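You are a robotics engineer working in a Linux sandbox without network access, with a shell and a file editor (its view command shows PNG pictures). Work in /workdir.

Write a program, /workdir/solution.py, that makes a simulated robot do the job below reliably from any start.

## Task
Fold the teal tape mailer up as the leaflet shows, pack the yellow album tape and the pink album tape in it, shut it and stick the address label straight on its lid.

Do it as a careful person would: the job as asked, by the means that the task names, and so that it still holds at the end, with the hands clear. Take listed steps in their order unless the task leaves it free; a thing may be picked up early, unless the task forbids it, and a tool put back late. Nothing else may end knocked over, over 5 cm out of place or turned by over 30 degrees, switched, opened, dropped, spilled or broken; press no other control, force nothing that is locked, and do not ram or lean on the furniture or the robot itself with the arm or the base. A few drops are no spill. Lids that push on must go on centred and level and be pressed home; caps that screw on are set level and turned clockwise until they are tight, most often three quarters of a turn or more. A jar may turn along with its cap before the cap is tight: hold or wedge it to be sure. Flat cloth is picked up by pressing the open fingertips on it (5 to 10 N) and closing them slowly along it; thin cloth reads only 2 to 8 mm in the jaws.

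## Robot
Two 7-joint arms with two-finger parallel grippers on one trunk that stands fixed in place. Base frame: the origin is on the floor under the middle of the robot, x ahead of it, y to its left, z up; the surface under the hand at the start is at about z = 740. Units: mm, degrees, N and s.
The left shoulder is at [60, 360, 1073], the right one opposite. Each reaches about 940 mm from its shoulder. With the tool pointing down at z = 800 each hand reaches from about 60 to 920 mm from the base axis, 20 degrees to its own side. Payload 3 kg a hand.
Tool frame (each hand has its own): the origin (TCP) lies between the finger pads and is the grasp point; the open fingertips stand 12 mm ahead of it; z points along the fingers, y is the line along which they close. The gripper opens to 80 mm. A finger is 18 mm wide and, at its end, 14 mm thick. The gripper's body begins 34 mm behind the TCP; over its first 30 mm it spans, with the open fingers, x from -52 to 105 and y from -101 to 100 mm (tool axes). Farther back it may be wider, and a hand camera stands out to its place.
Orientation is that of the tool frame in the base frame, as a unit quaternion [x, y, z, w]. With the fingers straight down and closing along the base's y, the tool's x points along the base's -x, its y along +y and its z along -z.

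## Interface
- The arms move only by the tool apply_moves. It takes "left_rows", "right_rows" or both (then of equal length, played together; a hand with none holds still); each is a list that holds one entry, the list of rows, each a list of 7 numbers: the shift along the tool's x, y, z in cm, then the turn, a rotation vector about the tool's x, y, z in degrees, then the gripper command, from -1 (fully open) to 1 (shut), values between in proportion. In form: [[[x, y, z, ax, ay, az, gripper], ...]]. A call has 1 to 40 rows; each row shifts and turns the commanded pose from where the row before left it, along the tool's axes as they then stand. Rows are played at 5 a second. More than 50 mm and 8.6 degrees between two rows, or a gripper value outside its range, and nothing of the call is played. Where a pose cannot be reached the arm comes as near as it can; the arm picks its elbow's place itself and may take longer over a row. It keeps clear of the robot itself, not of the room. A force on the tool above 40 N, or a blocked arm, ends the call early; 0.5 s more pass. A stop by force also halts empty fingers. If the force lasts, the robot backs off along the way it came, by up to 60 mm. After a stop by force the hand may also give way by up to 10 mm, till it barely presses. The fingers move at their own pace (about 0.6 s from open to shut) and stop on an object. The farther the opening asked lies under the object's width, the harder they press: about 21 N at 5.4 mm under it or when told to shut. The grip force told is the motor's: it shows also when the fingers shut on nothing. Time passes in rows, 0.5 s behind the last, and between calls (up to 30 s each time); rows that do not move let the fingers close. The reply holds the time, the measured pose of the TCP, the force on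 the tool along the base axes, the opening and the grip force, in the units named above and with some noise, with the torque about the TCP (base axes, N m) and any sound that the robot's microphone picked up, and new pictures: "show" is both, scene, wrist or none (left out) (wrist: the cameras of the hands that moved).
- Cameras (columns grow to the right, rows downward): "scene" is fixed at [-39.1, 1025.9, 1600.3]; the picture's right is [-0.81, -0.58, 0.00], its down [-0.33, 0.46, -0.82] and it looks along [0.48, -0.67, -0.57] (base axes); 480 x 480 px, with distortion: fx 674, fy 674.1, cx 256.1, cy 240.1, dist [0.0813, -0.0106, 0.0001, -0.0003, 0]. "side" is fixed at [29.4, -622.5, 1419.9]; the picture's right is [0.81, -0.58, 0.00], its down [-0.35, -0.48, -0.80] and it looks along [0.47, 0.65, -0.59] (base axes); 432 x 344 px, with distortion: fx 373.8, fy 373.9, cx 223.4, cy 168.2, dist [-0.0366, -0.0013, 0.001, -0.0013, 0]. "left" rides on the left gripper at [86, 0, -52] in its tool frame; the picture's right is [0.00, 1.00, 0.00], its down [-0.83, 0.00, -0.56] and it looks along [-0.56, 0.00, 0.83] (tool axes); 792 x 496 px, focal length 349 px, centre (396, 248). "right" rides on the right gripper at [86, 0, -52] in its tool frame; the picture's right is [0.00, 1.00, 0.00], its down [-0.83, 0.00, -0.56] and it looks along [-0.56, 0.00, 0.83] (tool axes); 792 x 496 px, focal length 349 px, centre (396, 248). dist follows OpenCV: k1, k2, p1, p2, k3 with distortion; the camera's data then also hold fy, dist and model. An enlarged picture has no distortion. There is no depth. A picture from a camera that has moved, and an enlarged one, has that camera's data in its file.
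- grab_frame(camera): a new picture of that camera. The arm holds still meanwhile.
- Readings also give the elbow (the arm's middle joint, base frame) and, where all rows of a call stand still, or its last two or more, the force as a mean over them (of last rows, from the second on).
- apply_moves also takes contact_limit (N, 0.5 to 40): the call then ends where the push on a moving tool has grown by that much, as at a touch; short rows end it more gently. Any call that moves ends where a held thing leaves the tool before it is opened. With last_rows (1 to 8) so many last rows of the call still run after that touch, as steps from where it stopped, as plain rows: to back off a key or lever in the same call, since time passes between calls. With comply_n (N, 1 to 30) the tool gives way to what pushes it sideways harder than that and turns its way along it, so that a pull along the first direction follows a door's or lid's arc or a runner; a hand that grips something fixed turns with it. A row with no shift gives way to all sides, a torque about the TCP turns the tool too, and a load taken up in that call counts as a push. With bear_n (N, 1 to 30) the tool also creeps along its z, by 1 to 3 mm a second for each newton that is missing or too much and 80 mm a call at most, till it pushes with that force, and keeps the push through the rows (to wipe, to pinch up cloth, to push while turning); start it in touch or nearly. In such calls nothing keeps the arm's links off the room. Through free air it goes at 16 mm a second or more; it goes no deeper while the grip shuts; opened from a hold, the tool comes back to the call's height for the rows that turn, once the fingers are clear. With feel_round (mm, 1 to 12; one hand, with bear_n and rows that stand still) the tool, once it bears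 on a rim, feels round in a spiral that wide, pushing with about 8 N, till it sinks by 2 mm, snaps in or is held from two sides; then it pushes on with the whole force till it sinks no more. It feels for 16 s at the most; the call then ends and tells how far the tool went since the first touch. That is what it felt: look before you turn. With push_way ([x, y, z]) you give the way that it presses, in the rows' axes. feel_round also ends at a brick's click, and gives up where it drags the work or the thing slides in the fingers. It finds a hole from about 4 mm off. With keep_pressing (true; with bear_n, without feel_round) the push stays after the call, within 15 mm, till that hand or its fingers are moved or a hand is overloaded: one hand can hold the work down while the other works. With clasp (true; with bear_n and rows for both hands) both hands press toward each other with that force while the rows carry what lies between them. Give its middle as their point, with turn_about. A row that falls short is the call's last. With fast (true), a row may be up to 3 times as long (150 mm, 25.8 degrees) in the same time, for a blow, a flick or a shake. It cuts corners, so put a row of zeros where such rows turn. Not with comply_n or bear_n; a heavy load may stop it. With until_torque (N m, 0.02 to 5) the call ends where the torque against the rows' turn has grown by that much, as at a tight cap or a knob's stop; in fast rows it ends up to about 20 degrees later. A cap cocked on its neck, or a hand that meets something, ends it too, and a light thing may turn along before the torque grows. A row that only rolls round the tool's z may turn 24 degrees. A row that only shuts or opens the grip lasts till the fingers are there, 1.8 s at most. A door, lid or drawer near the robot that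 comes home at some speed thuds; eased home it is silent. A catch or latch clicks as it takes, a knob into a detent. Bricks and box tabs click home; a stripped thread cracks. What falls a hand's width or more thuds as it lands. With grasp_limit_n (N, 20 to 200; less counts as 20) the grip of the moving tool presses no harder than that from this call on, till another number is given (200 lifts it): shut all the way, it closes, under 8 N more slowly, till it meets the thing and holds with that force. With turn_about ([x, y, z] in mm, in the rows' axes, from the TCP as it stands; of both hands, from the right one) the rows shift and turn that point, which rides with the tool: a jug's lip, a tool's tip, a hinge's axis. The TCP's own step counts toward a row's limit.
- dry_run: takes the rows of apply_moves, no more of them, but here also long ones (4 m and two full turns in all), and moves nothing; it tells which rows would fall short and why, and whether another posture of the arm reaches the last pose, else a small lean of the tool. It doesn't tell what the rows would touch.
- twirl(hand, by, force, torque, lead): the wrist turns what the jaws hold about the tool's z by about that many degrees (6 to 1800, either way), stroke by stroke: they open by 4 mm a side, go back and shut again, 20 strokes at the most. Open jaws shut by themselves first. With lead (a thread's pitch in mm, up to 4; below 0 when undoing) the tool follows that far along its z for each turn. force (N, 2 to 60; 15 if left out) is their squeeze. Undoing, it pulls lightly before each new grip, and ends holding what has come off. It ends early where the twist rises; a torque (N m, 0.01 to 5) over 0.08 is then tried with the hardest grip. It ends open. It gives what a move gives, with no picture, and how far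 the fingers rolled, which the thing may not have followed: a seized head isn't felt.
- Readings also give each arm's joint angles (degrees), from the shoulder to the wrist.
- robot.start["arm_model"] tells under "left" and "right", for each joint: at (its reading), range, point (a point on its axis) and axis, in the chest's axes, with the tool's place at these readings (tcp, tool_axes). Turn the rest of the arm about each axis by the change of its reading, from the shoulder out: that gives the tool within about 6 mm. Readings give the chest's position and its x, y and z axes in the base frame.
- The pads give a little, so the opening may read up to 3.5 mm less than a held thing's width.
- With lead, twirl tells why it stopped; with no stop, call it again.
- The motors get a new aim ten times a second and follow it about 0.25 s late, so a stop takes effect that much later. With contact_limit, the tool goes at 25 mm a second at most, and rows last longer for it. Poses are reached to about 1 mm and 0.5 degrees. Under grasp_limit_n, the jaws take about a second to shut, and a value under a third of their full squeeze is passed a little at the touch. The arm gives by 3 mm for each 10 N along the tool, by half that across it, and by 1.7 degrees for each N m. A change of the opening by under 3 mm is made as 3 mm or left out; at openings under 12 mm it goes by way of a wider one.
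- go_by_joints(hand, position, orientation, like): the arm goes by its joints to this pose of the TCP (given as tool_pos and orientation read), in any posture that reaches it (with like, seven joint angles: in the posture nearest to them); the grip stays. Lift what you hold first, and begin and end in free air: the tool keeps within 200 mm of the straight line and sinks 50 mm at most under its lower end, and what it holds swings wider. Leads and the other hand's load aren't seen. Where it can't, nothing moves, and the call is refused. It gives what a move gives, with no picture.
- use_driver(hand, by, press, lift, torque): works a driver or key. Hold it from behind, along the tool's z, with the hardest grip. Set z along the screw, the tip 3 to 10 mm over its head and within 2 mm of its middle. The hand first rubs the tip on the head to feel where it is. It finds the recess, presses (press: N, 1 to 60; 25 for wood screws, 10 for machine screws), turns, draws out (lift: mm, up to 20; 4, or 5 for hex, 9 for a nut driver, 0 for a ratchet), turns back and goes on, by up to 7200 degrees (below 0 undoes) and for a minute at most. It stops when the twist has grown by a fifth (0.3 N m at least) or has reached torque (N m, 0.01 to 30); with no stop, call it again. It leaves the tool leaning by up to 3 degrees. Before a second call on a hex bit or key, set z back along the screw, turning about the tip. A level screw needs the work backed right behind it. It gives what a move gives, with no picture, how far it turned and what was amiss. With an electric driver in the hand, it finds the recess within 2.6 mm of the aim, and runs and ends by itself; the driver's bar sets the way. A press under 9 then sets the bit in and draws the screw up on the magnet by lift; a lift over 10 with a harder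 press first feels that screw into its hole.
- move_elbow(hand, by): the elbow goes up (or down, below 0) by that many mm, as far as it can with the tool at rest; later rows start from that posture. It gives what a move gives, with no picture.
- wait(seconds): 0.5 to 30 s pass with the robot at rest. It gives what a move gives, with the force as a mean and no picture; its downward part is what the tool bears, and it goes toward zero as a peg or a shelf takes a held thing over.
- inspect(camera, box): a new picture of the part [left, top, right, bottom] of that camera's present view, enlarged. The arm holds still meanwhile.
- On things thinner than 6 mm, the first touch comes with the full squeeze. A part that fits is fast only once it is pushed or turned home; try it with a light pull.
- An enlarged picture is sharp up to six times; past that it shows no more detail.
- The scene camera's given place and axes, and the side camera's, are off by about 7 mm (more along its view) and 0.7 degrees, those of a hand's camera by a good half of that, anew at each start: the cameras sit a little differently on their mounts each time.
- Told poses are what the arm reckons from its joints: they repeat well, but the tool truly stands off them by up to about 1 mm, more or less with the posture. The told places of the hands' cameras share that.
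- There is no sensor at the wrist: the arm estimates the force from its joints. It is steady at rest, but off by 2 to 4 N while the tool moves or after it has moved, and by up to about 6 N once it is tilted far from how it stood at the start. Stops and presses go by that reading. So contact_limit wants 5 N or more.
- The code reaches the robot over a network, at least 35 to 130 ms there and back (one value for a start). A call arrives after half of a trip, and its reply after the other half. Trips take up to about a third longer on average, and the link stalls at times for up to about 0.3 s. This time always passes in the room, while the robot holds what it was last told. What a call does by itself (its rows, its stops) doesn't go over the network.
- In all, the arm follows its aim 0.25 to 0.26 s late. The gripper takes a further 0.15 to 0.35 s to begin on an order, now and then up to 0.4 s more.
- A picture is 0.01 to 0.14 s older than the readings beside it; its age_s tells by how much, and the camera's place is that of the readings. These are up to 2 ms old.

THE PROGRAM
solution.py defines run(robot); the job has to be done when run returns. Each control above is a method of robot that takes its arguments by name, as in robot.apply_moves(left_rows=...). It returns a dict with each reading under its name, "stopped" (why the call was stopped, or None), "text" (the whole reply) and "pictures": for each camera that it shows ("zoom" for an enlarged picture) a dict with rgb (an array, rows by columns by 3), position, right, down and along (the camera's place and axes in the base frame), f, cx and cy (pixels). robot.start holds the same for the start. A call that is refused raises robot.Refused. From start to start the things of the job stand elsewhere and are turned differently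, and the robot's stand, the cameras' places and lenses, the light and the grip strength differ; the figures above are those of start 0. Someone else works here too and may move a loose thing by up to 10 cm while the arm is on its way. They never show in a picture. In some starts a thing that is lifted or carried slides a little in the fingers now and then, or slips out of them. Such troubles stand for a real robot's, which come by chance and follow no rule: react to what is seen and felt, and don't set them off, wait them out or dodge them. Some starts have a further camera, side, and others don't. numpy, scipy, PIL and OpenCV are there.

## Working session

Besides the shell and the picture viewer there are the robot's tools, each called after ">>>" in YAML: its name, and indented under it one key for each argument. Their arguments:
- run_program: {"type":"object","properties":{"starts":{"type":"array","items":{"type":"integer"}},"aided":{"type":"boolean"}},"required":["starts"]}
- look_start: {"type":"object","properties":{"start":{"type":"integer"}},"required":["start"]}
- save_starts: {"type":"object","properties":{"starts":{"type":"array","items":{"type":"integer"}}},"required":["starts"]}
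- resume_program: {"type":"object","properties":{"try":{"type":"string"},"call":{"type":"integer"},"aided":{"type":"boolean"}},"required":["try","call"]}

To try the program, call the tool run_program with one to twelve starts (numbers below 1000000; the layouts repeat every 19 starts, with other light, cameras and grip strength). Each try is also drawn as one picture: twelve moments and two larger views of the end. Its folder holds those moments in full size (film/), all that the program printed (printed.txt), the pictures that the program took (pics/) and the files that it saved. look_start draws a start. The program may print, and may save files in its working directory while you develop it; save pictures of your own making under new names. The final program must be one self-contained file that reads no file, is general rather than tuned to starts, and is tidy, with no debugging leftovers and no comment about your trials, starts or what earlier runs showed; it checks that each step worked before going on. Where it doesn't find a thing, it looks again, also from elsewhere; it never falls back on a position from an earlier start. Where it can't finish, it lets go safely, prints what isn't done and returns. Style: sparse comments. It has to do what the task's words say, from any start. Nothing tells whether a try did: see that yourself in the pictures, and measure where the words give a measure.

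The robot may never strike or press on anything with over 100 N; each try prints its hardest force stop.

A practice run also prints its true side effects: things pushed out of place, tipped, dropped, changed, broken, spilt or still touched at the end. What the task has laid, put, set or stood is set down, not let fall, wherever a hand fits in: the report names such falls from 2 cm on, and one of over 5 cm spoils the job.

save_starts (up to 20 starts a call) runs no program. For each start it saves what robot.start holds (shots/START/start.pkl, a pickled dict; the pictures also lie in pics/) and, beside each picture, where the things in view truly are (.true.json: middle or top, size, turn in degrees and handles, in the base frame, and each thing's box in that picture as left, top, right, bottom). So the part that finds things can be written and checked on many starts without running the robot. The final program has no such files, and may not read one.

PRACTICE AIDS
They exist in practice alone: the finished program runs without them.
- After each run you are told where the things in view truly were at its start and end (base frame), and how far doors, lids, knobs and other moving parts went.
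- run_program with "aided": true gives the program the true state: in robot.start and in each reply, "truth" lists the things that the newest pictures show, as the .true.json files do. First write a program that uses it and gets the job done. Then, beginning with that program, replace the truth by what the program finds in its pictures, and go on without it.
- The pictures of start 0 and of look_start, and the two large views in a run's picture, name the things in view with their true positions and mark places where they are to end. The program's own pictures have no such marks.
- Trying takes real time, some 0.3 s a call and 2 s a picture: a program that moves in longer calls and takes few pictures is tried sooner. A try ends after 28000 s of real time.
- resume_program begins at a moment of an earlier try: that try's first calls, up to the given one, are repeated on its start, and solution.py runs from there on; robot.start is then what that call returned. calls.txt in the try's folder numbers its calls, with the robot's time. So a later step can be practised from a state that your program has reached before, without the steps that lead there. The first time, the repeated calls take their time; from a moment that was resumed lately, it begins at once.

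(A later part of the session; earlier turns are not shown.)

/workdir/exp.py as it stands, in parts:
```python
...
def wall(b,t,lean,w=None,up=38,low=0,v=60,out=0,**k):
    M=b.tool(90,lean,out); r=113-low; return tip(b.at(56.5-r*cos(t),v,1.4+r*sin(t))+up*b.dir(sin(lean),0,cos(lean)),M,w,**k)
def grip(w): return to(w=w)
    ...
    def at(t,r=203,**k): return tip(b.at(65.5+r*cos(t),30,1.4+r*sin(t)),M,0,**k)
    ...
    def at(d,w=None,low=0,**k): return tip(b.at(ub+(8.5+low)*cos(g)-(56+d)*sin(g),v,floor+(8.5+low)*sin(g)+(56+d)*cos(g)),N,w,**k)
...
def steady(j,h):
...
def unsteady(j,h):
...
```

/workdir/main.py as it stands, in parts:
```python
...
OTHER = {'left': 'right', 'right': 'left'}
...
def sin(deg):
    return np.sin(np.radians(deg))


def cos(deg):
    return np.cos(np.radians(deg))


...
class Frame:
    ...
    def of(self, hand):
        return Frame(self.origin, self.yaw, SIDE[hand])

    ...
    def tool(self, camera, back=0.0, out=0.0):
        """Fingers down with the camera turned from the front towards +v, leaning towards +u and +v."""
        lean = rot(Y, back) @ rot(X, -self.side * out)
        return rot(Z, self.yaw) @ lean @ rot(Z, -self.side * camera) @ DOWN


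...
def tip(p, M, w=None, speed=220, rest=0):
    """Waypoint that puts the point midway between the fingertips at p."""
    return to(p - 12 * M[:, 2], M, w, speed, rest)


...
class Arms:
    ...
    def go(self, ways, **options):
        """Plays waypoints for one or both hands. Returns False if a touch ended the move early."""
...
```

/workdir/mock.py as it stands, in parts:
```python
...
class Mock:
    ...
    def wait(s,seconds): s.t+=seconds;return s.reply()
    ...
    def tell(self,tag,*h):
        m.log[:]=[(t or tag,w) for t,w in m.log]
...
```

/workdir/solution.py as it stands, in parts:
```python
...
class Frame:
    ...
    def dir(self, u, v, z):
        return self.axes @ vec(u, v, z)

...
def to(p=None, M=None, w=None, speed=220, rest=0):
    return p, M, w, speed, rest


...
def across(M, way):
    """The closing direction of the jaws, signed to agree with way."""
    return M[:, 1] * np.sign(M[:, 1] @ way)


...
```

```bash
cd /workdir; for f in s5 s6 s7 e1 mk; do echo "#### $f"; cat $f.py; done
```

```text
#### s5
def pack(j,name,floor,ub,g,v=0):
    h='right'; T=j.true(name) or j.things[name]; f=Frame((*T['centre'][:2],740),0,-1); b=j.box.of(h)
    M=f.tool((T['yaw']+180)%180)
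    j.go({h:[tip(f.at(0,0,170),M,45),tip(f.at(0,0,95),M),tip(f.at(0,0,78-14),M,speed=80),to(w=0,rest=4)]}); j.tell('grip',h)
    N=b.tool(90,-g)
    def at(d,w=None,low=0,**k): return tip(b.at(ub+(8.5+low)*cos(g)-(56+d)*sin(g),v,floor+(8.5+low)*sin(g)+(56+d)*cos(g)),N,w,**k)
    j.go({h:[tip(f.at(0,0,110),M,speed=80),tip(f.at(0,0,210),M),at(150),at(15,speed=150),at(1,speed=30,rest=1)]}); j.tell('in',h)
    j.snap(h)
    j.go({h:[grip(26),at(1,low=3,speed=20,rest=2)]}); j.tell('open',h)
    j.go({h:[at(25,low=3,speed=25),at(130)]}); j.tell('out',h)
    j.snap(h); t=j.true(name); print(name,t and (j.box.local(t['centre']).round(),t['yaw'],t['tilt']))
#### s6
def crease_tuck(j,h,gap=0,hold=3):
    a=j.box.of(h); M=a.tool(90)
    def palm(u,z,**k): return tip(a.at(u,45,z-46),M,80,**k)
    def front(u,z,w=80,**k): return tip(a.at(u+w/2,45,z),M,w,**k)
    def held(g,w=None,r=18,**k): return tip(a.at(56.5-r*sin(g),45,172+r*cos(g)),a.tool(90,-g),w,**k)
    j.go({h:[palm(-20,300),palm(54,300),held(0,speed=120),to(w=0,rest=4)]}); j.tell('pinch',h)
    for g in (20,40,58):
        j.go({h:[held(g,speed=60)]}); j.tell(f'g{g}',h)
    j.arms.wait(1)
    j.go({h:[held(35),held(25,40),to(w=80,rest=1),palm(52,232,speed=100)]}); j.tell('rel',h)
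    for u,z in ((50,222),(38,213),(27,199),(20,176)):
        j.go({h:[palm(u,z,speed=25)]}); j.tell(f'p{z}',h)
    j.arms.wait(2)
    j.go({h:[palm(18,272,speed=120),front(26,226)]}); j.tell('up',h)
    for u,z in ((24,205),(16,185),(15,165),(22,145),(28,133)):
        j.go({h:[front(u,z,speed=50)]}); j.tell(f'f{z}',h)
    j.go({h:[front(30,133,50),front(40,133,30),front(47,133,14),to(w=gap,rest=3)]}); j.tell('sq',h)
    j.arms.wait(hold)
    j.go({h:[front(40,133,30),front(20,140,60),front(-10,165,80,speed=100),front(-20,240)]}); j.tell('off',h)
def steady(j,h):
    a=j.box.of(h); M=a.tool(0,-22)
    j.go({h:[tip(a.at(-70,130,160),M,30),tip(a.at(-52,84.7,85),M),tip(a.at(-34,84.7,40),M,speed=80),to(w=0,rest=3)]}); j.tell('steady',h)
def unsteady(j,h):
    a=j.box.of(h); M=a.tool(0,-22)
    j.go({h:[grip(26),to(rest=1),tip(a.at(-54,84.7,90),M),tip(a.at(-70,150,160),M)]})
def wing(j,h,gap=0,hold=3):
    a=j.box.of(h); M=a.tool(90,0,60); w=50
    def at(e,r,**k):
        n=a.dir(-cos(e),-sin(e),0)
        p,*_=poke(a.at(56.5-r*sin(e),76+r*cos(e),130)-1.4*n,n,M)
        return to(p+a.dir(w/2+7-7*cos(e),0,0)+a.dir(-7*0,0,0),M,w,**k)
    def front(u,v,**k): return tip(a.at(u+w/2,v,130),M,w,**k)
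    j.go({h:[tip(a.at(0,200,220),a.tool(70,0,20),w),front(70,175),front(84,150),front(82,116,speed=100)]}); j.tell('behind',h)
    for u,v in ((70,116),(52,114),(36,102),(26,82),(26,66),(30,52)):
        j.go({h:[front(u,v,speed=60)]}); j.tell(f'w{u},{v}',h)
    j.go({h:[grip(30),grip(14),to(w=gap,rest=3)]}); j.tell('sq',h)
    j.arms.wait(hold)
    j.go({h:[grip(w),to(rest=1),front(30,100,speed=80),front(20,170),tip(a.at(0,200,220),a.tool(70,0,20))]}); j.tell('off',h)
#### s7
def shut(j,h):
    g=OTHER[h]; a,b=j.box.of(h),j.box.of(g); M=a.tool(90); N=b.tool(90,0,60)
    def knee(t,d,du=3,**k): return tip(a.at(56.5-110*sin(t)+du,15,62+110*cos(t)+1.4-d),M,0,**k)
    def guide(u,z=86,v=56,**k): return tip(b.at(u-14,v,z),N,0,**k)
    j.go({h:[knee(0,-50),knee(0,-8),knee(0,2.5,speed=12)],g:[guide(-90,140,150),guide(-85)]}); j.tell('knee',h,g)
    for t,d in ((6,3),(12,3),(22,3),(33,2),(44,1),(54,0)):
        j.go({h:[knee(t,d,speed=50)]}); j.tell(f'k{t}',h)
    j.go({g:[guide(-62),guide(-47,speed=30)]}); j.tell('guide',g)
    for t in (60,67):
        j.go({h:[knee(t,0,speed=30)]}); j.tell(f'k{t}',h,g)
    j.go({g:[guide(-80,speed=60),guide(-90,140,150)]}); j.tell('gone',g)
    for t,d,du in ((75,0,6),(82,0,12),(88,0,17),(90,1,18),(90,3,18),(90,6,18)):
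        j.go({h:[knee(t,d,du,speed=25)]}); j.tell(f'k{t},{d}',h)
    j.arms.wait(3)
    j.go({h:[knee(90,-60,18,speed=40)]}); j.tell('up',h)
    j.arms.wait(5); j.tell('later')
#### e1
def experiment(j):
    j.truebox()
    shut(j,'right'); j.mark('shut')
    j.snap('right')
#### mk
import sys,base64,glob,pickle
ck=''
if len(sys.argv)>2:
    d=glob.glob(f'runs/{int(sys.argv[1]):03d}_*')[0]; raw=open(f'{d}/ck_{sys.argv[2]}.pkl','rb').read(); ck=base64.b64encode(raw).decode()
    print('resume',d[5:],pickle.loads(raw)['n'])
open('solution.py','w').write(open('main.py').read()+open('dev.py').read()+f'CK={ck!r}\n'+open('exp.py').read())
compile(open('solution.py').read(),'s','exec')
```

```bash
cd /workdir; cat lay.py | head -60; cat card.py | head -70; cat runs/059_*/printed.txt
```

```text
import json,glob,numpy as np,cv2
def things(s):
    T={}
    for f in glob.glob(f'shots/{s}/pics/*.true.json'):
        for t in json.load(open(f))['things']: T[t['name']]=t
    return T
half=[(-117.5,0),(-117.5,85.5),(-115.5,113),(-100,137),(-60,137),(-58,88),(-58,150),(-51,216),(51,216),(58,150),(58,88),(60,137),(100,137),(115.5,113),(117,80),(140,115),(165,129),(203,129),(221,78),(227,73),(275,73),(282.5,60),(282.5,0)]
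OUT=np.array(half+[(u,-v) for u,v in half[::-1]])
def R2(a): a=np.radians(a); return np.array([[np.cos(a),-np.sin(a)],[np.sin(a),np.cos(a)]])
if __name__=='__main__':
    names=set()
    W,H=400,300;sc=0.3
    M=np.full((H*5,W*4,3),255,np.uint8)
    for s in range(19):
        T=things(s); names|=set(T)
        im=np.full((H,W,3),255,np.uint8)
        px=lambda P:np.array([[W/2-y*sc,H-(x-100)*sc] for x,y in P],np.int32)
        b=T['teal tape mailer']
        cv2.fillPoly(im,[px(OUT@R2(b['yaw']+90).T+b['centre'][:2])],(130,130,0))
        for n,t in T.items():
            if 'size' in t and 'centre' in t and 'teal' not in n:
                a,c=t['size'][:2]
                if t['tilt']==90: c=t['size'][2]
                P=np.array([[-a,-c],[a,-c],[a,c],[-a,c]])/2@R2(t['yaw']).T+t['centre'][:2]
                cv2.polylines(im,[px(P)],True,(0,0,200) if 'label' in n else (0,0,0))
        k=[n for n in T if 'leaflet' in n and 'mailer' not in n]
        if k:
            xe=T[k[0]]['centre'][0]-411; cv2.polylines(im,[px([(xe,-660),(xe,660)])],False,(200,0,0))
        cv2.polylines(im,[px([(100,0),(130,0)])],False,(200,0,0))
        cv2.putText(im,f"{s} box {b['centre'][:2]} {b['yaw']+90}",(3,14),0,0.45,(0,0,0)); cv2.rectangle(im,(0,0),(W-1,H-1),(150,150,150))
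        M[s//4*H:s//4*H+H,s%4*W:s%4*W+W]=im
    cv2.imwrite('v/lay.png',M); print(names)
import numpy as np,cv2
from scipy.spatial.transform import Rotation as R
from scipy.spatial import ConvexHull
def _T(p,ax,deg):
    M=R.from_rotvec(np.array(ax,float)*np.radians(deg)).as_matrix();T=np.eye(4);T[:3,:3]=M;p=np.array([*p,1.4]);T[:3,3]=p-M@p;return T
def panels(f,**a):
    g=lambda k:a.get(k,0);o={}
    def put(n,T,P):
        Q=np.array([(u,v,z,1) for u,v in P for z in(0,2.8)],float)@T.T;o[n]=np.array([f.at(*q[:3]) for q in Q])
    rect=lambda a,b,c,d:[(a,c),(a,d),(b,d),(b,c)]
    F=_T((56.5,0),(0,1,0),g('t'));put('floor',F,rect(-56.5,56.5,-88,88))
    FW=F@_T((-56.5,0),(0,1,0),g('fw'));put('fw',FW,rect(-117.5,-58,-85.5,85.5))
    BW=F@_T((56.5,0),(0,-1,0),g('bw'));put('bw',BW,rect(58,117,-85.5,85.5))
    LD=BW@_T((117,0),(0,-1,0),g('lid'));put('lid',LD,rect(118,227,-77.5,77.5))
    put('tuck',LD@_T((227,0),(0,-1,0),g('tuck')),[(228,-73),(275,-73),(282.5,-60),(282.5,60),(275,73),(228,73)])
    for s,c in((1,'l'),(-1,'r')):
        m=lambda P:[(u,s*v) for u,v in P];H=lambda v,k:_T((0,s*v),(s,0,0),g(c+k))
        E=[(60,85),(60,137),(100,137),(115.5,113),(115.5,85)]
        put(c+'fe',FW@H(84,'fe'),m([(-u,v) for u,v in E]));put(c+'be',BW@H(84,'be'),m(E))
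        put(c+'w',LD@H(76,'w'),m([(120,78),(140,115),(165,129),(203,129),(221,78)]))
        O=F@H(88,'o');put(c+'o',O,m(rect(-58,58,89,149)));T=O@H(149.5,'t');put(c+'t',T,m(rect(-54,54,150,155.5)))
        put(c+'i',T@H(156,'i'),m([(-54,157),(54,157),(51,215.5),(39,218),(-39,218),(-51,215.5)]))
    return o
def draw(parts,centre,az,el,sc=1.0,size=400):
    d=np.array([np.cos(np.radians(el))*np.cos(np.radians(az)),np.cos(np.radians(el))*np.sin(np.radians(az)),-np.sin(np.radians(el))])
    r=np.cross(d,[0,0,1]);r/=np.linalg.norm(r);w=np.cross(d,r);im=np.full((size,size,3),255,np.uint8);zb=np.full((size,size),1e9);yy,xx=np.mgrid[:size,:size]
    for P,col in parts:
        Q=(P-centre)@np.array([r,w,d]).T*sc+[size/2,size/2,0];H=ConvexHull(Q,qhull_options='QJ')
        for t,e in zip(H.simplices,H.equations):
            if e[2]>-1e-3: continue
            m=np.zeros((size,size),np.uint8);cv2.fillConvexPoly(m,np.round(Q[t,:2]).astype(np.int32),1);k=m>0
            z=np.clip(-(e[0]*xx[k]+e[1]*yy[k]+e[3])/e[2],Q[t,2].min(),Q[t,2].max());n=z<zb[k];i=(yy[k][n],xx[k][n]);zb[i]=z[n]
            im[i]=np.array(col)*(0.45+0.55*abs(e[:3]@[.35,.55,.76]))
    return im
knee #218 t407 R(59.2,-13.0,172.5) F(0,-1,4) w0.0 L(-98.9,55.1,84.2) F(0,-0,2) w0.0 box(0,0,1) y0 t0 lid=-2 llw=94 lwt=88 rlw=100 rwt=88 tuck=101
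k6 #219 t408 R(48.4,-13.2,172.1) F(0,-1,5) w0.0 box(0,0,1) y0 t0 lid=4 llw=94 lwt=88 rlw=100 rwt=88 tuck=101
k12 #220 t408 R(36.8,-13.3,171.1) F(-0,-2,7) w0.0 box(0,0,1) y0 t0 lid=8 llw=94 lwt=88 rlw=100 rwt=88 tuck=101
k22 #221 t409 R(19.0,-13.2,166.5) F(-0,-1,9) w0.0 box(0,0,1) y0 t0 lid=17 llw=94 lwt=88 rlw=100 rwt=88 tuck=101
k33 #222 t411 R(-0.7,-13.3,158.0) F(-2,-3,9) w0.0 box(0,0,2) y0 t0 lid=28 llw=94 lwt=88 rlw=100 rwt=88 tuck=101
k44 #223 t412 R(-17.2,-13.3,143.1) F(-1,-1,2) w0.0 box(4,0,1) y0 t0 lid=42 llw=94 lwt=88 rlw=100 rwt=88 tuck=101
k54 #224 t413 R(-29.9,-13.4,129.7) F(-1,1,1) w0.0 box(4,0,1) y0 t0 lid=51 llw=94 lwt=88 rlw=100 rwt=88 tuck=100
guide #225 t414 L(-61.0,55.6,84.7) F(-1,-0,2) w0.0 box(5,0,1) y0 t0 lid=51 llw=94 lwt=88 rlw=100 rwt=88 tuck=106
k60 #226 t415 R(-36.1,-14.1,119.1) F(0,0,1) w0.0 L(-60.8,55.9,84.8) F(-1,0,3) w0.0 box(6,0,1) y0 t0 lid=58 llw=94 lwt=88 rlw=100 rwt=88 tuck=104
k67 #227 t416 R(-39.1,-12.5,114.1) F(5,-0,16) w0.0 L(-61.5,55.9,84.5) F(-3,0,3) w0.0 box(6,0,2) y0 t0 lid=60 llw=94 lwt=88 rlw=100 rwt=88 tuck=101
gone #228 t418 L(-103.7,149.4,138.7) F(-0,-2,1) w0.0 box(6,0,2) y0 t0 fw=86 lid=61 llw=94 lwt=88 rlw=100 rwt=88 tuck=97
FAILED stopped in row 3 (right hand): the force on the tool passed its limit at 45 N (the readings are from after the stop); the commanded pose is now the measured one
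fail #229 t419 L(-104.1,150.0,138.6) F(1,0,1) w0.0 R(-37.4,-12.4,110.3) F(-1,1,1) w0.0 box(9,0,1) y0 t0 lid=65 llw=94 lwt=88 rlw=100 rwt=88 tuck=94
```

```bash
cd /workdir; cat > s7.py <<'EOF'
def shut(j,h):
    g=OTHER[h]; a,b=j.box.of(h),j.box.of(g); M=a.tool(90); N=b.tool(90,0,60)
    def knee(t,d,du=3,**k): return tip(a.at(56.5-110*sin(t)+du,15,62+110*cos(t)+1.4-d),M,0,**k)
    def guide(u,z=84,v=56,**k): return tip(b.at(u-14,v,z),N,0,**k)
    j.go({h:[knee(0,-50),knee(0,-8),knee(0,2.5,speed=12)],g:[guide(-90,140,150),guide(-85)]}); j.tell('knee',h,g)
    for t,d in ((6,3),(12,2.5),(22,1),(33,0),(44,0),(56,0)):
        j.go({h:[knee(t,d,speed=50)]}); j.tell(f'k{t}',h)
    j.go({g:[guide(-62),guide(-42,speed=30)]}); j.tell('guide',g)
    for t in (61,66):
        j.go({h:[knee(t,0,speed=20)]}); j.tell(f'k{t}',h,g)
    j.go({g:[guide(-80,speed=60),guide(-90,140,150)]}); j.tell('gone',g)
    j.mark('in')
    for t,d,du in ((75,0,4),(82,0,6),(88,0,8),(90,1,10),(90,3,10),(90,6,10)):
        j.go({h:[knee(t,d,du,speed=25)]}); j.tell(f'k{t},{d}',h)
    j.arms.wait(3)
    j.go({h:[knee(90,-60,10,speed=40)]}); j.tell('up',h)
    j.arms.wait(5); j.tell('later')
EOF
cat s1.py s2.py s3.py s4.py s5.py s6.py s7.py e1.py > exp.py; grep -n "truebox\|Frame((469" exp.py; sed -i 's/    j.truebox()/    j.box=Frame((469,29,740),0)/' exp.py; python3 mk.py 58 wings
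```

```text
311:    j.truebox()
resume 058_start0 217
```

>>> resume_program:
  try: "058_start0"
  call: 217
  aided: true

```text
start 0: the program ran to its end; ended at 436 s after 21 calls; force stops 0; side effects: none; picture: runs/060_start0/film.png
truly, at the start (base frame, mm): teal tape mailer middle [568.0, 45.0, 741.0], turned -91.0 degrees; yellow album tape middle [468.0, -349.0, 783.0], turned -136.0 degrees; teal tape mailer inside top [572.0, 45.0, 743.0], turned -91.0 degrees; pink album tape middle [516.0, -400.0, 783.0], turned -136.0 degrees; address label middle [470.0, 382.0, 815.0], turned -85.0 degrees; teal tape mailer left wall top middle [572.0, 198.0, 741.0], turned to 0.0 degrees (shut 90.0, open 0.0); teal tape mailer left outer wall middle [571.0, 164.0, 741.0], turned to -0.0 degrees (shut 90.0, open 0.0); teal tape mailer left inner wall middle [573.0, 231.0, 741.0], turned to 0.0 degrees (shut 90.0, open 0.0); teal tape mailer left back ear middle [657.0, 153.0, 741.0], turned to 0.0 degrees (shut 90.0, open 0.0); teal tape mailer left front ear middle [485.0, 156.0, 741.0], turned to -0.0 degrees (shut 90.0, open 0.0); tape holder middle [492.0, -375.0, 751.0], turned -136.0 degrees; teal tape mailer left lid wing middle [744.0, 140.0, 741.0], turned to 0.0 degrees (shut 90.0, open 0.0); mailer leaflet middle [766.0, 390.0, 873.0], turned -88.0 degrees; teal tape mailer back wall middle [656.0, 43.0, 741.0], turned to -0.0 degrees (shut 90.0, open 0.0); label feeder middle [508.0, 385.0, 777.0], turned -85.0 degrees; teal tape mailer front wall middle [482.0, 47.0, 741.0], turned to 0.0 degrees (shut 90.0, open 0.0)
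truly, at the end (base frame, mm): teal tape mailer middle [482.0, 26.0, 741.0], turned -90.0 degrees; yellow album tape middle [479.0, 28.0, 751.0], turned -90.0 degrees; pink album tape middle [498.0, 28.0, 768.0], turned -91.0 degrees; address label middle [470.0, 382.0, 815.0], turned -85.0 degrees; teal tape mailer tuck flap middle [433.0, 27.0, 819.0], turned to 104.3 degrees (shut 90.0, open 0.0); teal tape mailer lid middle [487.0, 26.0, 824.0], turned to 65.7 degrees (shut 90.0, open 0.0); teal tape mailer front wall middle [426.0, 27.0, 772.0], turned to 89.7 degrees (shut 90.0, open 0.0); teal tape mailer right lid wing middle [478.0, -47.0, 804.0], turned to 99.9 degrees (shut 90.0, open 0.0); teal tape mailer right wall top middle [482.0, -59.0, 803.0], turned to 87.8 degrees (shut 90.0, open 0.0); teal tape mailer left lid wing middle [478.0, 102.0, 804.0], turned to 94.0 degrees (shut 90.0, open 0.0); teal tape mailer right front ear middle [451.0, -59.0, 771.0], turned to 89.5 degrees (shut 90.0, open 0.0); teal tape mailer left wall top middle [483.0, 112.0, 803.0], turned to 87.8 degrees (shut 90.0, open 0.0); teal tape mailer right inner wall middle [482.0, -55.0, 773.0], turned to 91.5 degrees (shut 90.0, open 0.0); teal tape mailer right outer wall middle [482.0, -62.0, 772.0], turned to 89.6 degrees (shut 90.0, open 0.0); teal tape mailer back wall middle [538.0, 26.0, 772.0], turned to 90.9 degrees (shut 90.0, open 0.0); teal tape mailer left outer wall middle [483.0, 115.0, 772.0], turned to 89.6 degrees (shut 90.0, open 0.0)
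truly, parts that move: teal tape mailer left wall top turns from 90 (shut) to 0 (open) degrees: 0 at the start, 0 to 87.8 on the way, 87.8 at the end; teal tape mailer left outer wall turns from 90 (shut) to 0 (open) degrees: -0 at the start, -0 to 89.6 on the way, 89.6 at the end; teal tape mailer left inner wall turns from 90 (shut) to 0 (open) degrees: 0 at the start, 0 to 91.5 on the way, 91.5 at the end; teal tape mailer left back ear turns from 90 (shut) to 0 (open) degrees: 0 at the start, 0 to 0 on the way, 0 at the end; teal tape mailer left front ear turns from 90 (shut) to 0 (open) degrees: -0 at the start, -0 to -0 on the way, -0 at the end; teal tape mailer left lid wing turns from 90 (shut) to 0 (open) degrees: 0 at the start, 0 to 94.1 on the way, 94 at the end; teal tape mailer back wall turns from 90 (shut) to 0 (open) degrees: -0 at the start, -0 to 91.3 on the way, 90.9 at the end; teal tape mailer front wall turns from 90 (shut) to 0 (open) degrees: 0 at the start, 0 to 89.8 on the way, 89.7 at the end
knee #218 t407 R(59.0,-12.7,172.6) F(0,-0,4) w0.0 L(-99.1,55.5,82.0) F(1,0,3) w0.0 box(0,0,1) y0 t0 lid=-2 llw=94 lwt=88 rlw=100 rwt=88 tuck=101
k6 #219 t408 R(48.6,-13.0,172.1) F(-0,1,5) w0.0 box(0,0,1) y0 t0 lid=3 llw=94 lwt=88 rlw=100 rwt=88 tuck=101
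k12 #220 t408 R(36.7,-13.1,171.2) F(0,-1,5) w0.0 box(0,0,1) y0 t0 lid=8 llw=94 lwt=88 rlw=100 rwt=88 tuck=101
k22 #221 t410 R(18.9,-13.1,166.8) F(1,-0,7) w0.0 box(0,0,1) y0 t0 lid=17 llw=94 lwt=88 rlw=100 rwt=88 tuck=101
k33 #222 t411 R(-0.1,-13.1,158.4) F(0,-1,6) w0.0 box(0,0,1) y0 t0 lid=28 llw=94 lwt=88 rlw=100 rwt=88 tuck=101
k44 #223 t412 R(-16.9,-13.6,143.9) F(-0,-1,3) w0.0 box(4,0,1) y1 t0 lid=41 llw=94 lwt=88 rlw=100 rwt=88 tuck=101
k56 #224 t413 R(-31.6,-13.4,126.0) F(-1,-0,2) w0.0 box(5,0,1) y1 t0 lid=54 llw=94 lwt=88 rlw=100 rwt=88 tuck=100
guide #225 t414 L(-55.9,55.7,82.2) F(-1,-1,1) w0.0 box(7,-1,1) y-1 t0 lid=54 llw=94 lwt=88 rlw=100 rwt=88 tuck=109
k61 #226 t416 R(-37.0,-14.1,117.0) F(1,-0,2) w0.0 L(-56.0,55.8,82.3) F(-1,-0,1) w0.0 box(8,-2,1) y-1 t0 lid=59 llw=94 lwt=88 rlw=100 rwt=88 tuck=106
k66 #227 t417 R(-41.2,-13.2,108.2) F(1,-1,0) w0.0 L(-55.9,55.8,82.3) F(-0,-1,2) w0.0 box(8,-2,1) y-1 t0 lid=64 llw=94 lwt=88 rlw=100 rwt=88 tuck=105
gone #228 t419 L(-104.1,149.5,139.1) F(0,-1,3) w0.0 box(9,-2,2) y-1 t0 lid=65 llw=94 lwt=88 rlw=100 rwt=88 tuck=105
[ck in #228]
k75,0 #229 t420 R(-46.1,-13.2,91.9) F(-1,0,1) w0.0 box(10,-2,1) y-1 t0 lid=74 llw=94 lwt=88 rlw=100 rwt=88 tuck=102
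k82,0 #230 t421 R(-47.2,-13.2,79.0) F(-1,-0,2) w0.0 box(11,-2,1) y-1 t0 lid=81 llw=94 lwt=88 rlw=100 rwt=88 tuck=100
k88,0 #231 t422 R(-45.8,-14.0,67.4) F(0,0,2) w0.0 box(12,-3,1) y0 t0 lid=87 llw=94 lwt=88 rlw=100 rwt=88 tuck=100
k90,1 #232 t423 R(-44.2,-13.1,62.2) F(-0,-1,1) w0.0 box(13,-3,1) y0 t0 lid=90 llw=94 lwt=88 rlw=100 rwt=88 tuck=100
k90,3 #233 t424 R(-44.2,-13.1,61.9) F(-1,-2,4) w0.0 box(13,-3,1) y0 t0 lid=90 llw=94 lwt=88 rlw=100 rwt=88 tuck=100
k90,6 #234 t425 R(-44.0,-13.1,61.8) F(-2,-4,13) w0.0 box(13,-3,1) y0 t0 lid=90 llw=94 lwt=88 rlw=100 rwt=88 tuck=100
up #236 t431 R(-43.8,-13.9,122.9) F(1,0,-0) w0.0 box(13,-3,1) y0 t0 lid=66 llw=94 lwt=88 rlw=100 rwt=88 tuck=104
later #237 t436 box(13,-3,1) y0 t0 lid=66 llw=94 lwt=88 rlw=100 rwt=88 tuck=104
[ck shut #237]
```

```bash
cd /workdir; cat runs/058_*/printed.txt | cut -c1-170; ls runs/060_start0 runs/060_start0/film; ls start0/pics
```

```text
pinch #173 t321 R(56.2,-44.0,189.8) F(1,-1,-2) w2.9 box(-1,-1,2) y0 t0 llw=-6
g20 #174 t322 R(49.9,-43.3,189.2) F(0,1,-0) w2.9 box(0,0,2) y1 t0 llw=-6 tuck=18
g40 #175 t324 R(44.8,-43.7,186.3) F(-1,0,3) w2.9 box(0,0,2) y0 t0 llw=-6 tuck=38
g58 #176 t325 R(39.9,-43.6,182.4) F(-2,-0,0) w2.9 box(-1,0,2) y0 t0 llw=-6 tuck=56
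rel #178 t329 R(51.6,-43.6,185.8) F(2,-1,-0) w79.5 box(-1,-1,2) y0 t0 llw=-6 tuck=28
p222 #179 t331 R(49.0,-43.6,176.4) F(1,-1,0) w79.5 box(-1,-1,2) y0 t0 llw=-6 tuck=28
p213 #180 t332 R(38.0,-43.8,168.5) F(1,-0,3) w79.5 box(-1,-1,2) y0 t0 llw=-6 tuck=40
p199 #181 t333 R(27.2,-43.7,155.4) F(-2,-2,4) w79.5 box(-1,-1,2) y0 t0 llw=-6 tuck=59
p176 #182 t335 R(19.7,-43.3,131.0) F(-1,-2,2) w79.7 box(-1,-1,2) y0 t0 llw=-6 tuck=86
up #184 t339 R(65.7,-44.2,226.8) F(1,-1,-1) w79.5 box(-1,-1,2) y0 t0 llw=-6 tuck=47
f205 #185 t340 R(63.4,-43.6,205.1) F(0,-2,1) w79.7 box(-1,0,2) y0 t0 llw=-6 tuck=54
f185 #186 t342 R(55.4,-43.9,186.1) F(-0,-1,2) w79.7 box(-1,-1,2) y0 t0 llw=-6 tuck=78
f165 #187 t343 R(54.6,-43.6,165.9) F(-1,-0,3) w79.8 box(-1,-1,2) y0 t0 llw=-6 tuck=100
f145 #188 t344 R(61.3,-43.7,145.7) F(-2,-1,3) w79.8 box(0,-1,2) y1 t0 llw=-6 tuck=128
f133 #189 t345 R(67.2,-43.8,133.0) F(-1,-1,3) w79.8 box(0,-1,2) y1 t0 llw=-6 tuck=144
sq #190 t348 R(53.6,-43.3,132.8) F(-1,-1,-1) w7.7 box(0,0,2) y1 t0 lid=2 llw=-6 tuck=172
off #192 t353 R(19.7,-44.5,239.8) F(1,-1,-1) w79.7 box(-1,-1,2) y0 t0 llw=-6 tuck=101
[ck tuck #192]
behind #193 t356 R(107.0,-114.1,129.0) F(1,-1,-1) w49.7 box(-1,-1,2) y0 t0 llw=-6 tuck=101
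w70,116 #194 t357 R(95.2,-114.3,129.3) F(2,-0,-2) w49.7 box(-1,-1,2) y0 t0 lid=2 llw=-6 rlw=2
w52,114 #195 t358 R(77.4,-112.8,129.3) F(2,0,-2) w49.4 box(-2,0,2) y0 t0 lid=6 llw=-6 rlw=10
w36,102 #196 t359 R(61.4,-102.5,130.0) F(3,-4,-2) w49.3 box(-1,0,4) y0 t1 lid=10 llw=-6 rlw=35
w26,82 #197 t360 R(50.5,-80.5,129.2) F(0,-2,-2) w49.7 box(0,0,3) y0 t1 rlw=90 tuck=101
w26,66 #198 t361 R(49.9,-64.8,129.6) F(-1,-2,0) w49.8 box(0,0,2) y1 t0 lid=-2 rlw=116 tuck=101
w30,52 #199 t362 R(54.4,-50.6,130.0) F(1,-1,0) w49.8 box(0,0,2) y1 t0 lid=-3 rlw=135 tuck=101
sq #200 t365 R(54.5,-51.0,129.8) F(1,-0,1) w6.9 box(-1,0,2) y0 t0 llw=-6 rlw=172 tuck=101
off #202 t372 R(-0.3,-199.6,218.6) F(2,-1,-1) w49.8 box(-1,-1,2) y0 t0 llw=-6 tuck=101
[ck w1 #202]
steady #204 t380 R(-34.7,-83.8,39.8) F(1,0,1) w9.7 box(0,2,2) y0 t0 llw=-6 lwt=88 rlw=100
behind #205 t384 L(107.6,115.0,128.6) F(0,1,2) w49.6 box(-1,2,2) y0 t0 llw=-6 lwt=88 rlw=100
w70,116 #206 t385 L(96.0,115.3,129.1) F(2,-1,3) w49.6 box(-1,2,2) y0 t0 lid=3 lwt=88 rlw=100
w52,114 #207 t386 L(77.6,113.8,128.6) F(4,2,2) w49.3 box(-2,2,2) y0 t0 lid=6 llw=11 lwt=88 rlw=100
w36,102 #208 t387 L(61.4,102.6,128.8) F(2,4,3) w49.3 box(-1,2,3) y0 t1 lid=9 llw=42 lwt=88 rlw=100
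w26,82 #209 t388 L(51.1,82.1,128.3) F(1,5,3) w49.6 box(0,2,3) y0 t1 llw=90 lwt=88 rlw=100 tuck=101
w26,66 #210 t389 L(51.3,65.8,128.7) F(-1,2,-0) w49.8 box(0,2,3) y0 t1 lid=-2 llw=117 lwt=88 rlw=100 tuck=101
w30,52 #211 t390 L(54.9,51.0,129.0) F(-0,1,1) w49.8 box(0,2,2) y0 t0 lid=-3 llw=137 lwt=88 rlw=100 tuck=101
sq #212 t392 L(54.8,51.2,128.7) F(-0,0,2) w12.0 box(0,2,2) y0 t0 llw=164 lwt=88 rlw=100 tuck=101
off #214 t400 L(-0.1,198.9,218.5) F(-1,0,0) w50.1 box(-1,2,2) y0 t0 llw=94 rlw=100 tuck=101
end #215 t402 box(-1,2,1) y0 t0 llw=94 lwt=88 rlw=100 rwt=88 tuck=101
[ck wings #217]
runs/060_start0:
calls.txt
ck_in.pkl
ck_shut.pkl
film
film.png
pics
printed.txt
solution.py

runs/060_start0/film:
00_402s.png
01_402s.png
02_402s.png
03_423s.png
04_423s.png
05_423s.png
06_423s.png
07_423s.png
08_423s.png
09_436s.png
10_436s.png
11_436s.png
000_left.json
000_left.png
000_right.json
000_right.png
000_scene.json
000_scene.png
000_side.json
000_side.png
```

View /workdir/runs/060_start0/film.png

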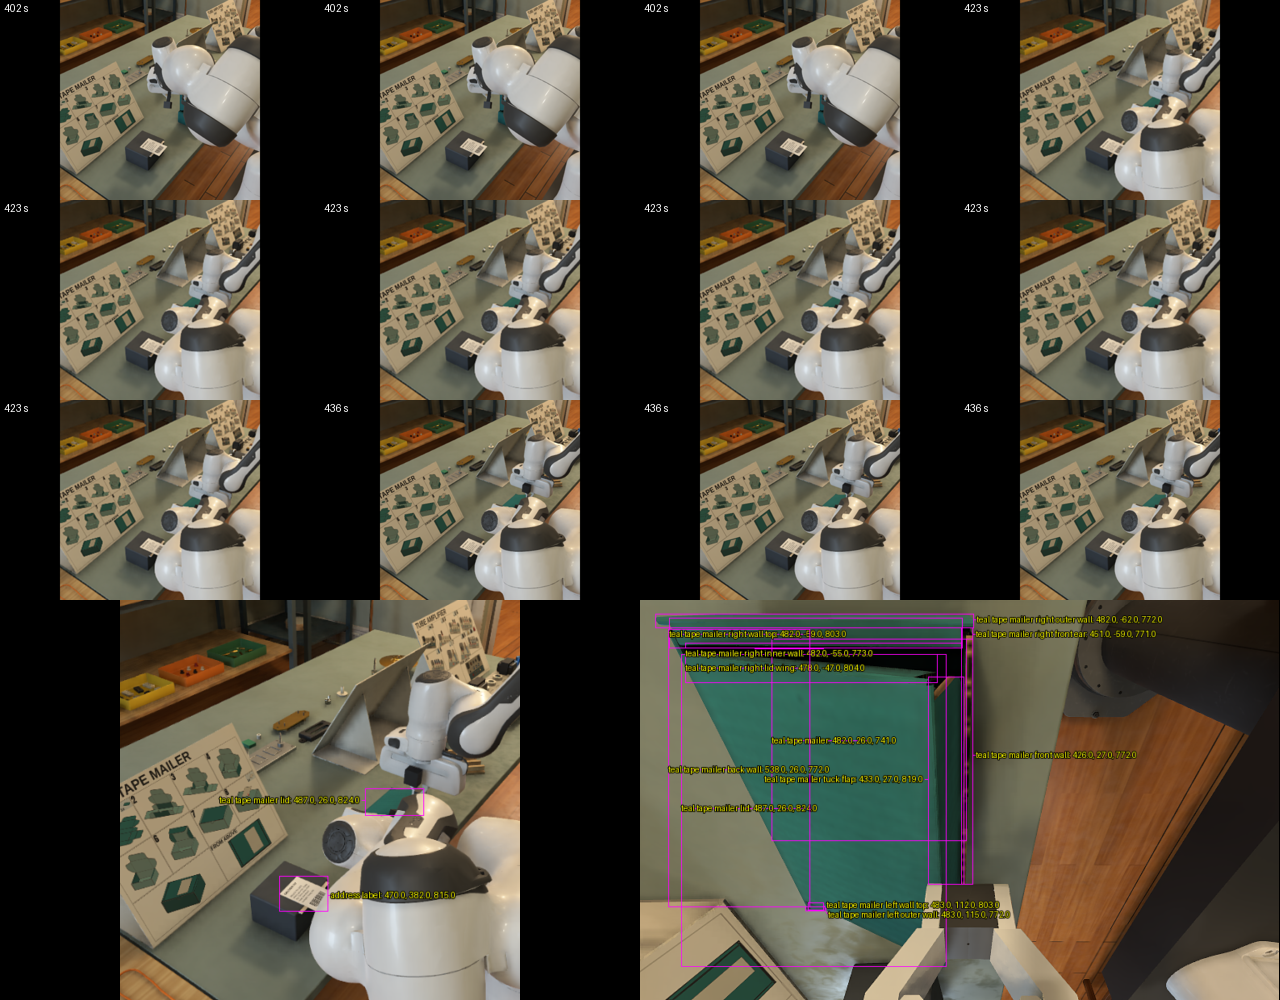

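```bash
cd /workdir
cat > s7.py <<'EOF'
def wing(j,h,gap=0,hold=3):
    a=j.box.of(h); M=a.tool(90,0,60); w=50
    def front(u,v,**k): return tip(a.at(u+w/2,v,126),M,w,**k)
    j.go({h:[tip(a.at(0,200,220),a.tool(70,0,20),w),front(70,175),front(84,150),front(82,116,speed=100)]}); j.tell('behind',h)
    j.go({h:[front(u,v,speed=60) for u,v in ((70,116),(52,116),(36,106),(26,86),(26,70),(30,58))]}); j.tell('w',h)
    j.go({h:[grip(30),grip(14),to(w=gap,rest=3)]}); j.tell('sq',h)
    j.arms.wait(hold)
    j.go({h:[grip(w),to(rest=1),front(30,100,speed=80),front(20,170),tip(a.at(0,200,220),a.tool(70,0,20))]}); j.tell('off',h)
def crease_tuck(j,h,v=30):
    a=j.box.of(h); M=a.tool(90)
    def palm(u,z,**k): return tip(a.at(u,v,z-46),M,80,**k)
    def held(g,w=None,r=18,**k): return tip(a.at(56.5-r*sin(g),v,172+r*cos(g)),a.tool(90,-g),w,**k)
    j.go({h:[palm(-20,300),palm(54,300),held(0,speed=120),to(w=0,rest=4)]}); j.tell('pinch',h)
    j.go({h:[held(g,speed=60) for g in (20,40,58)]}); j.tell('g',h)
    j.arms.wait(1)
    j.go({h:[held(35),held(25,40),to(w=80,rest=1),palm(52,232,speed=100)]}); j.tell('rel',h)
    j.go({h:[palm(u,z,speed=25) for u,z in ((50,222),(38,213),(27,199),(20,176))]}); j.tell('p',h)
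    j.arms.wait(2)
    j.go({h:[palm(18,280,speed=120)]}); j.tell('up',h)
def cage(a,lid,tuck,w,v=30,r=31,lean=30,**k):
    M=a.tool(90,lean-lid); t=lid+tuck
    p=a.at(56.5-110*sin(lid)-r*sin(t)+1.4*cos(t),v,62+110*cos(lid)+r*cos(t)+1.4*sin(t))
    return tip(p+w/2*across(M,a.dir(1,0,0)),M,w,**k)
def tuck_in(j,h):
    a=j.box.of(h)
    p,M,*_=cage(a,0,35,52)
    j.go({h:[to(p+35*Z,M,52),cage(a,0,35,52,speed=80)]}); j.tell('c35',h)
    for t,w in ((50,52),(70,52),(90,50),(104,44),(113,36)):
        j.go({h:[cage(a,0,t,w,speed=40)]}); j.tell(f'c{t}',h)
def shut(j,h):
    a=j.box.of(h); M=a.tool(90)
    for l in (15,30,45,56,61,66):
        j.go({h:[cage(a,l-5,113,36,speed=60),cage(a,l,113,36,speed=60)]}); j.tell(f'l{l}',h)
    j.mark('in')
    p,N=j.arms.aim[h]
    j.go({h:[to(p-12*N[:,2],N,50,speed=40),to(p-60*N[:,2])]}); j.tell('out',h)
    def knee(t,d,du=3,**k): return tip(a.at(56.5-110*sin(t)+du,15,62+110*cos(t)+1.4-d),M,0,**k)
    j.go({h:[knee(66,-40),knee(66,-8)]})
    for t,d,du in ((66,0,3),(75,0,4),(82,0,6),(88,0,7),(90,1,7),(90,5,7)):
        j.go({h:[knee(t,d,du,speed=25)]}); j.tell(f'k{t},{d}',h)
    j.arms.wait(8)
    j.go({h:[knee(90,-60,7,speed=40)]}); j.tell('up',h)
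    j.arms.wait(5); j.tell('later')
    j.arms.wait(15); j.tell('later')
EOF
cat > e1.py <<'EOF'
def experiment(j):
    j.truebox()
    wing(j,'right'); steady(j,'right'); unsteady(j,'left')
    wing(j,'left',gap=12); j.mark('wings')
    crease_tuck(j,'left'); j.mark('tuck')
    tuck_in(j,'left'); unsteady(j,'right'); j.tell('free','left'); j.mark('cage')
    shut(j,'left'); j.mark('shut')
    j.snap('left')
EOF
cat runs/058_*/solution.py | tail -12; cat runs/056_*/solution.py | tail -8
cat s1.py s2.py s3.py s4.py s5.py s6.py s7.py e1.py > exp.py; python3 mk.py 56 steady
```

```text
    for u,v in ((70,116),(52,114),(36,102),(26,82),(26,66),(30,52)):
        j.go({h:[front(u,v,speed=60)]}); j.tell(f'w{u},{v}',h)
    j.go({h:[grip(30),grip(14),to(w=gap,rest=3)]}); j.tell('sq',h)
    j.arms.wait(hold)
    j.go({h:[grip(w),to(rest=1),front(30,100,speed=80),front(20,170),tip(a.at(0,200,220),a.tool(70,0,20))]}); j.tell('off',h)
def experiment(j):
    j.quiet=('right w','right o','right i','right f','right b','left wall','left o','left i','left f','left b','front','back')
    crease_tuck(j,'right'); j.mark('tuck')
    wing(j,'right'); j.mark('w1'); unsteady(j,'left')
    steady(j,'right'); wing(j,'left',gap=12); unsteady(j,'right'); j.tell('end')
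    j.snap('scene','side')
    j.mark('wings')
    j.quiet=('right w','right o','right i','right f','right b','left wall','left o','left i','left f','left b','front','back')
    j.go({'right':[tip(j.box.of('right').at(-60,80,260),j.box.of('right').tool(90))]})
    steady(j,'left'); j.mark('steady')
    crease_tuck(j,'right'); j.mark('tuck')
    wing(j,'right'); j.mark('w1'); unsteady(j,'left')
    steady(j,'right'); wing(j,'left',gap=12); unsteady(j,'right'); j.tell('end')
    j.snap('scene','side')
    j.mark('wings')
resume 056_start0 172
```

```bash
cd /workdir; sed -i '/j.truebox()/d' e1.py; cat s1.py s2.py s3.py s4.py s5.py s6.py s7.py e1.py > exp.py; python3 mk.py 56 steady
```

```text
resume 056_start0 172
```

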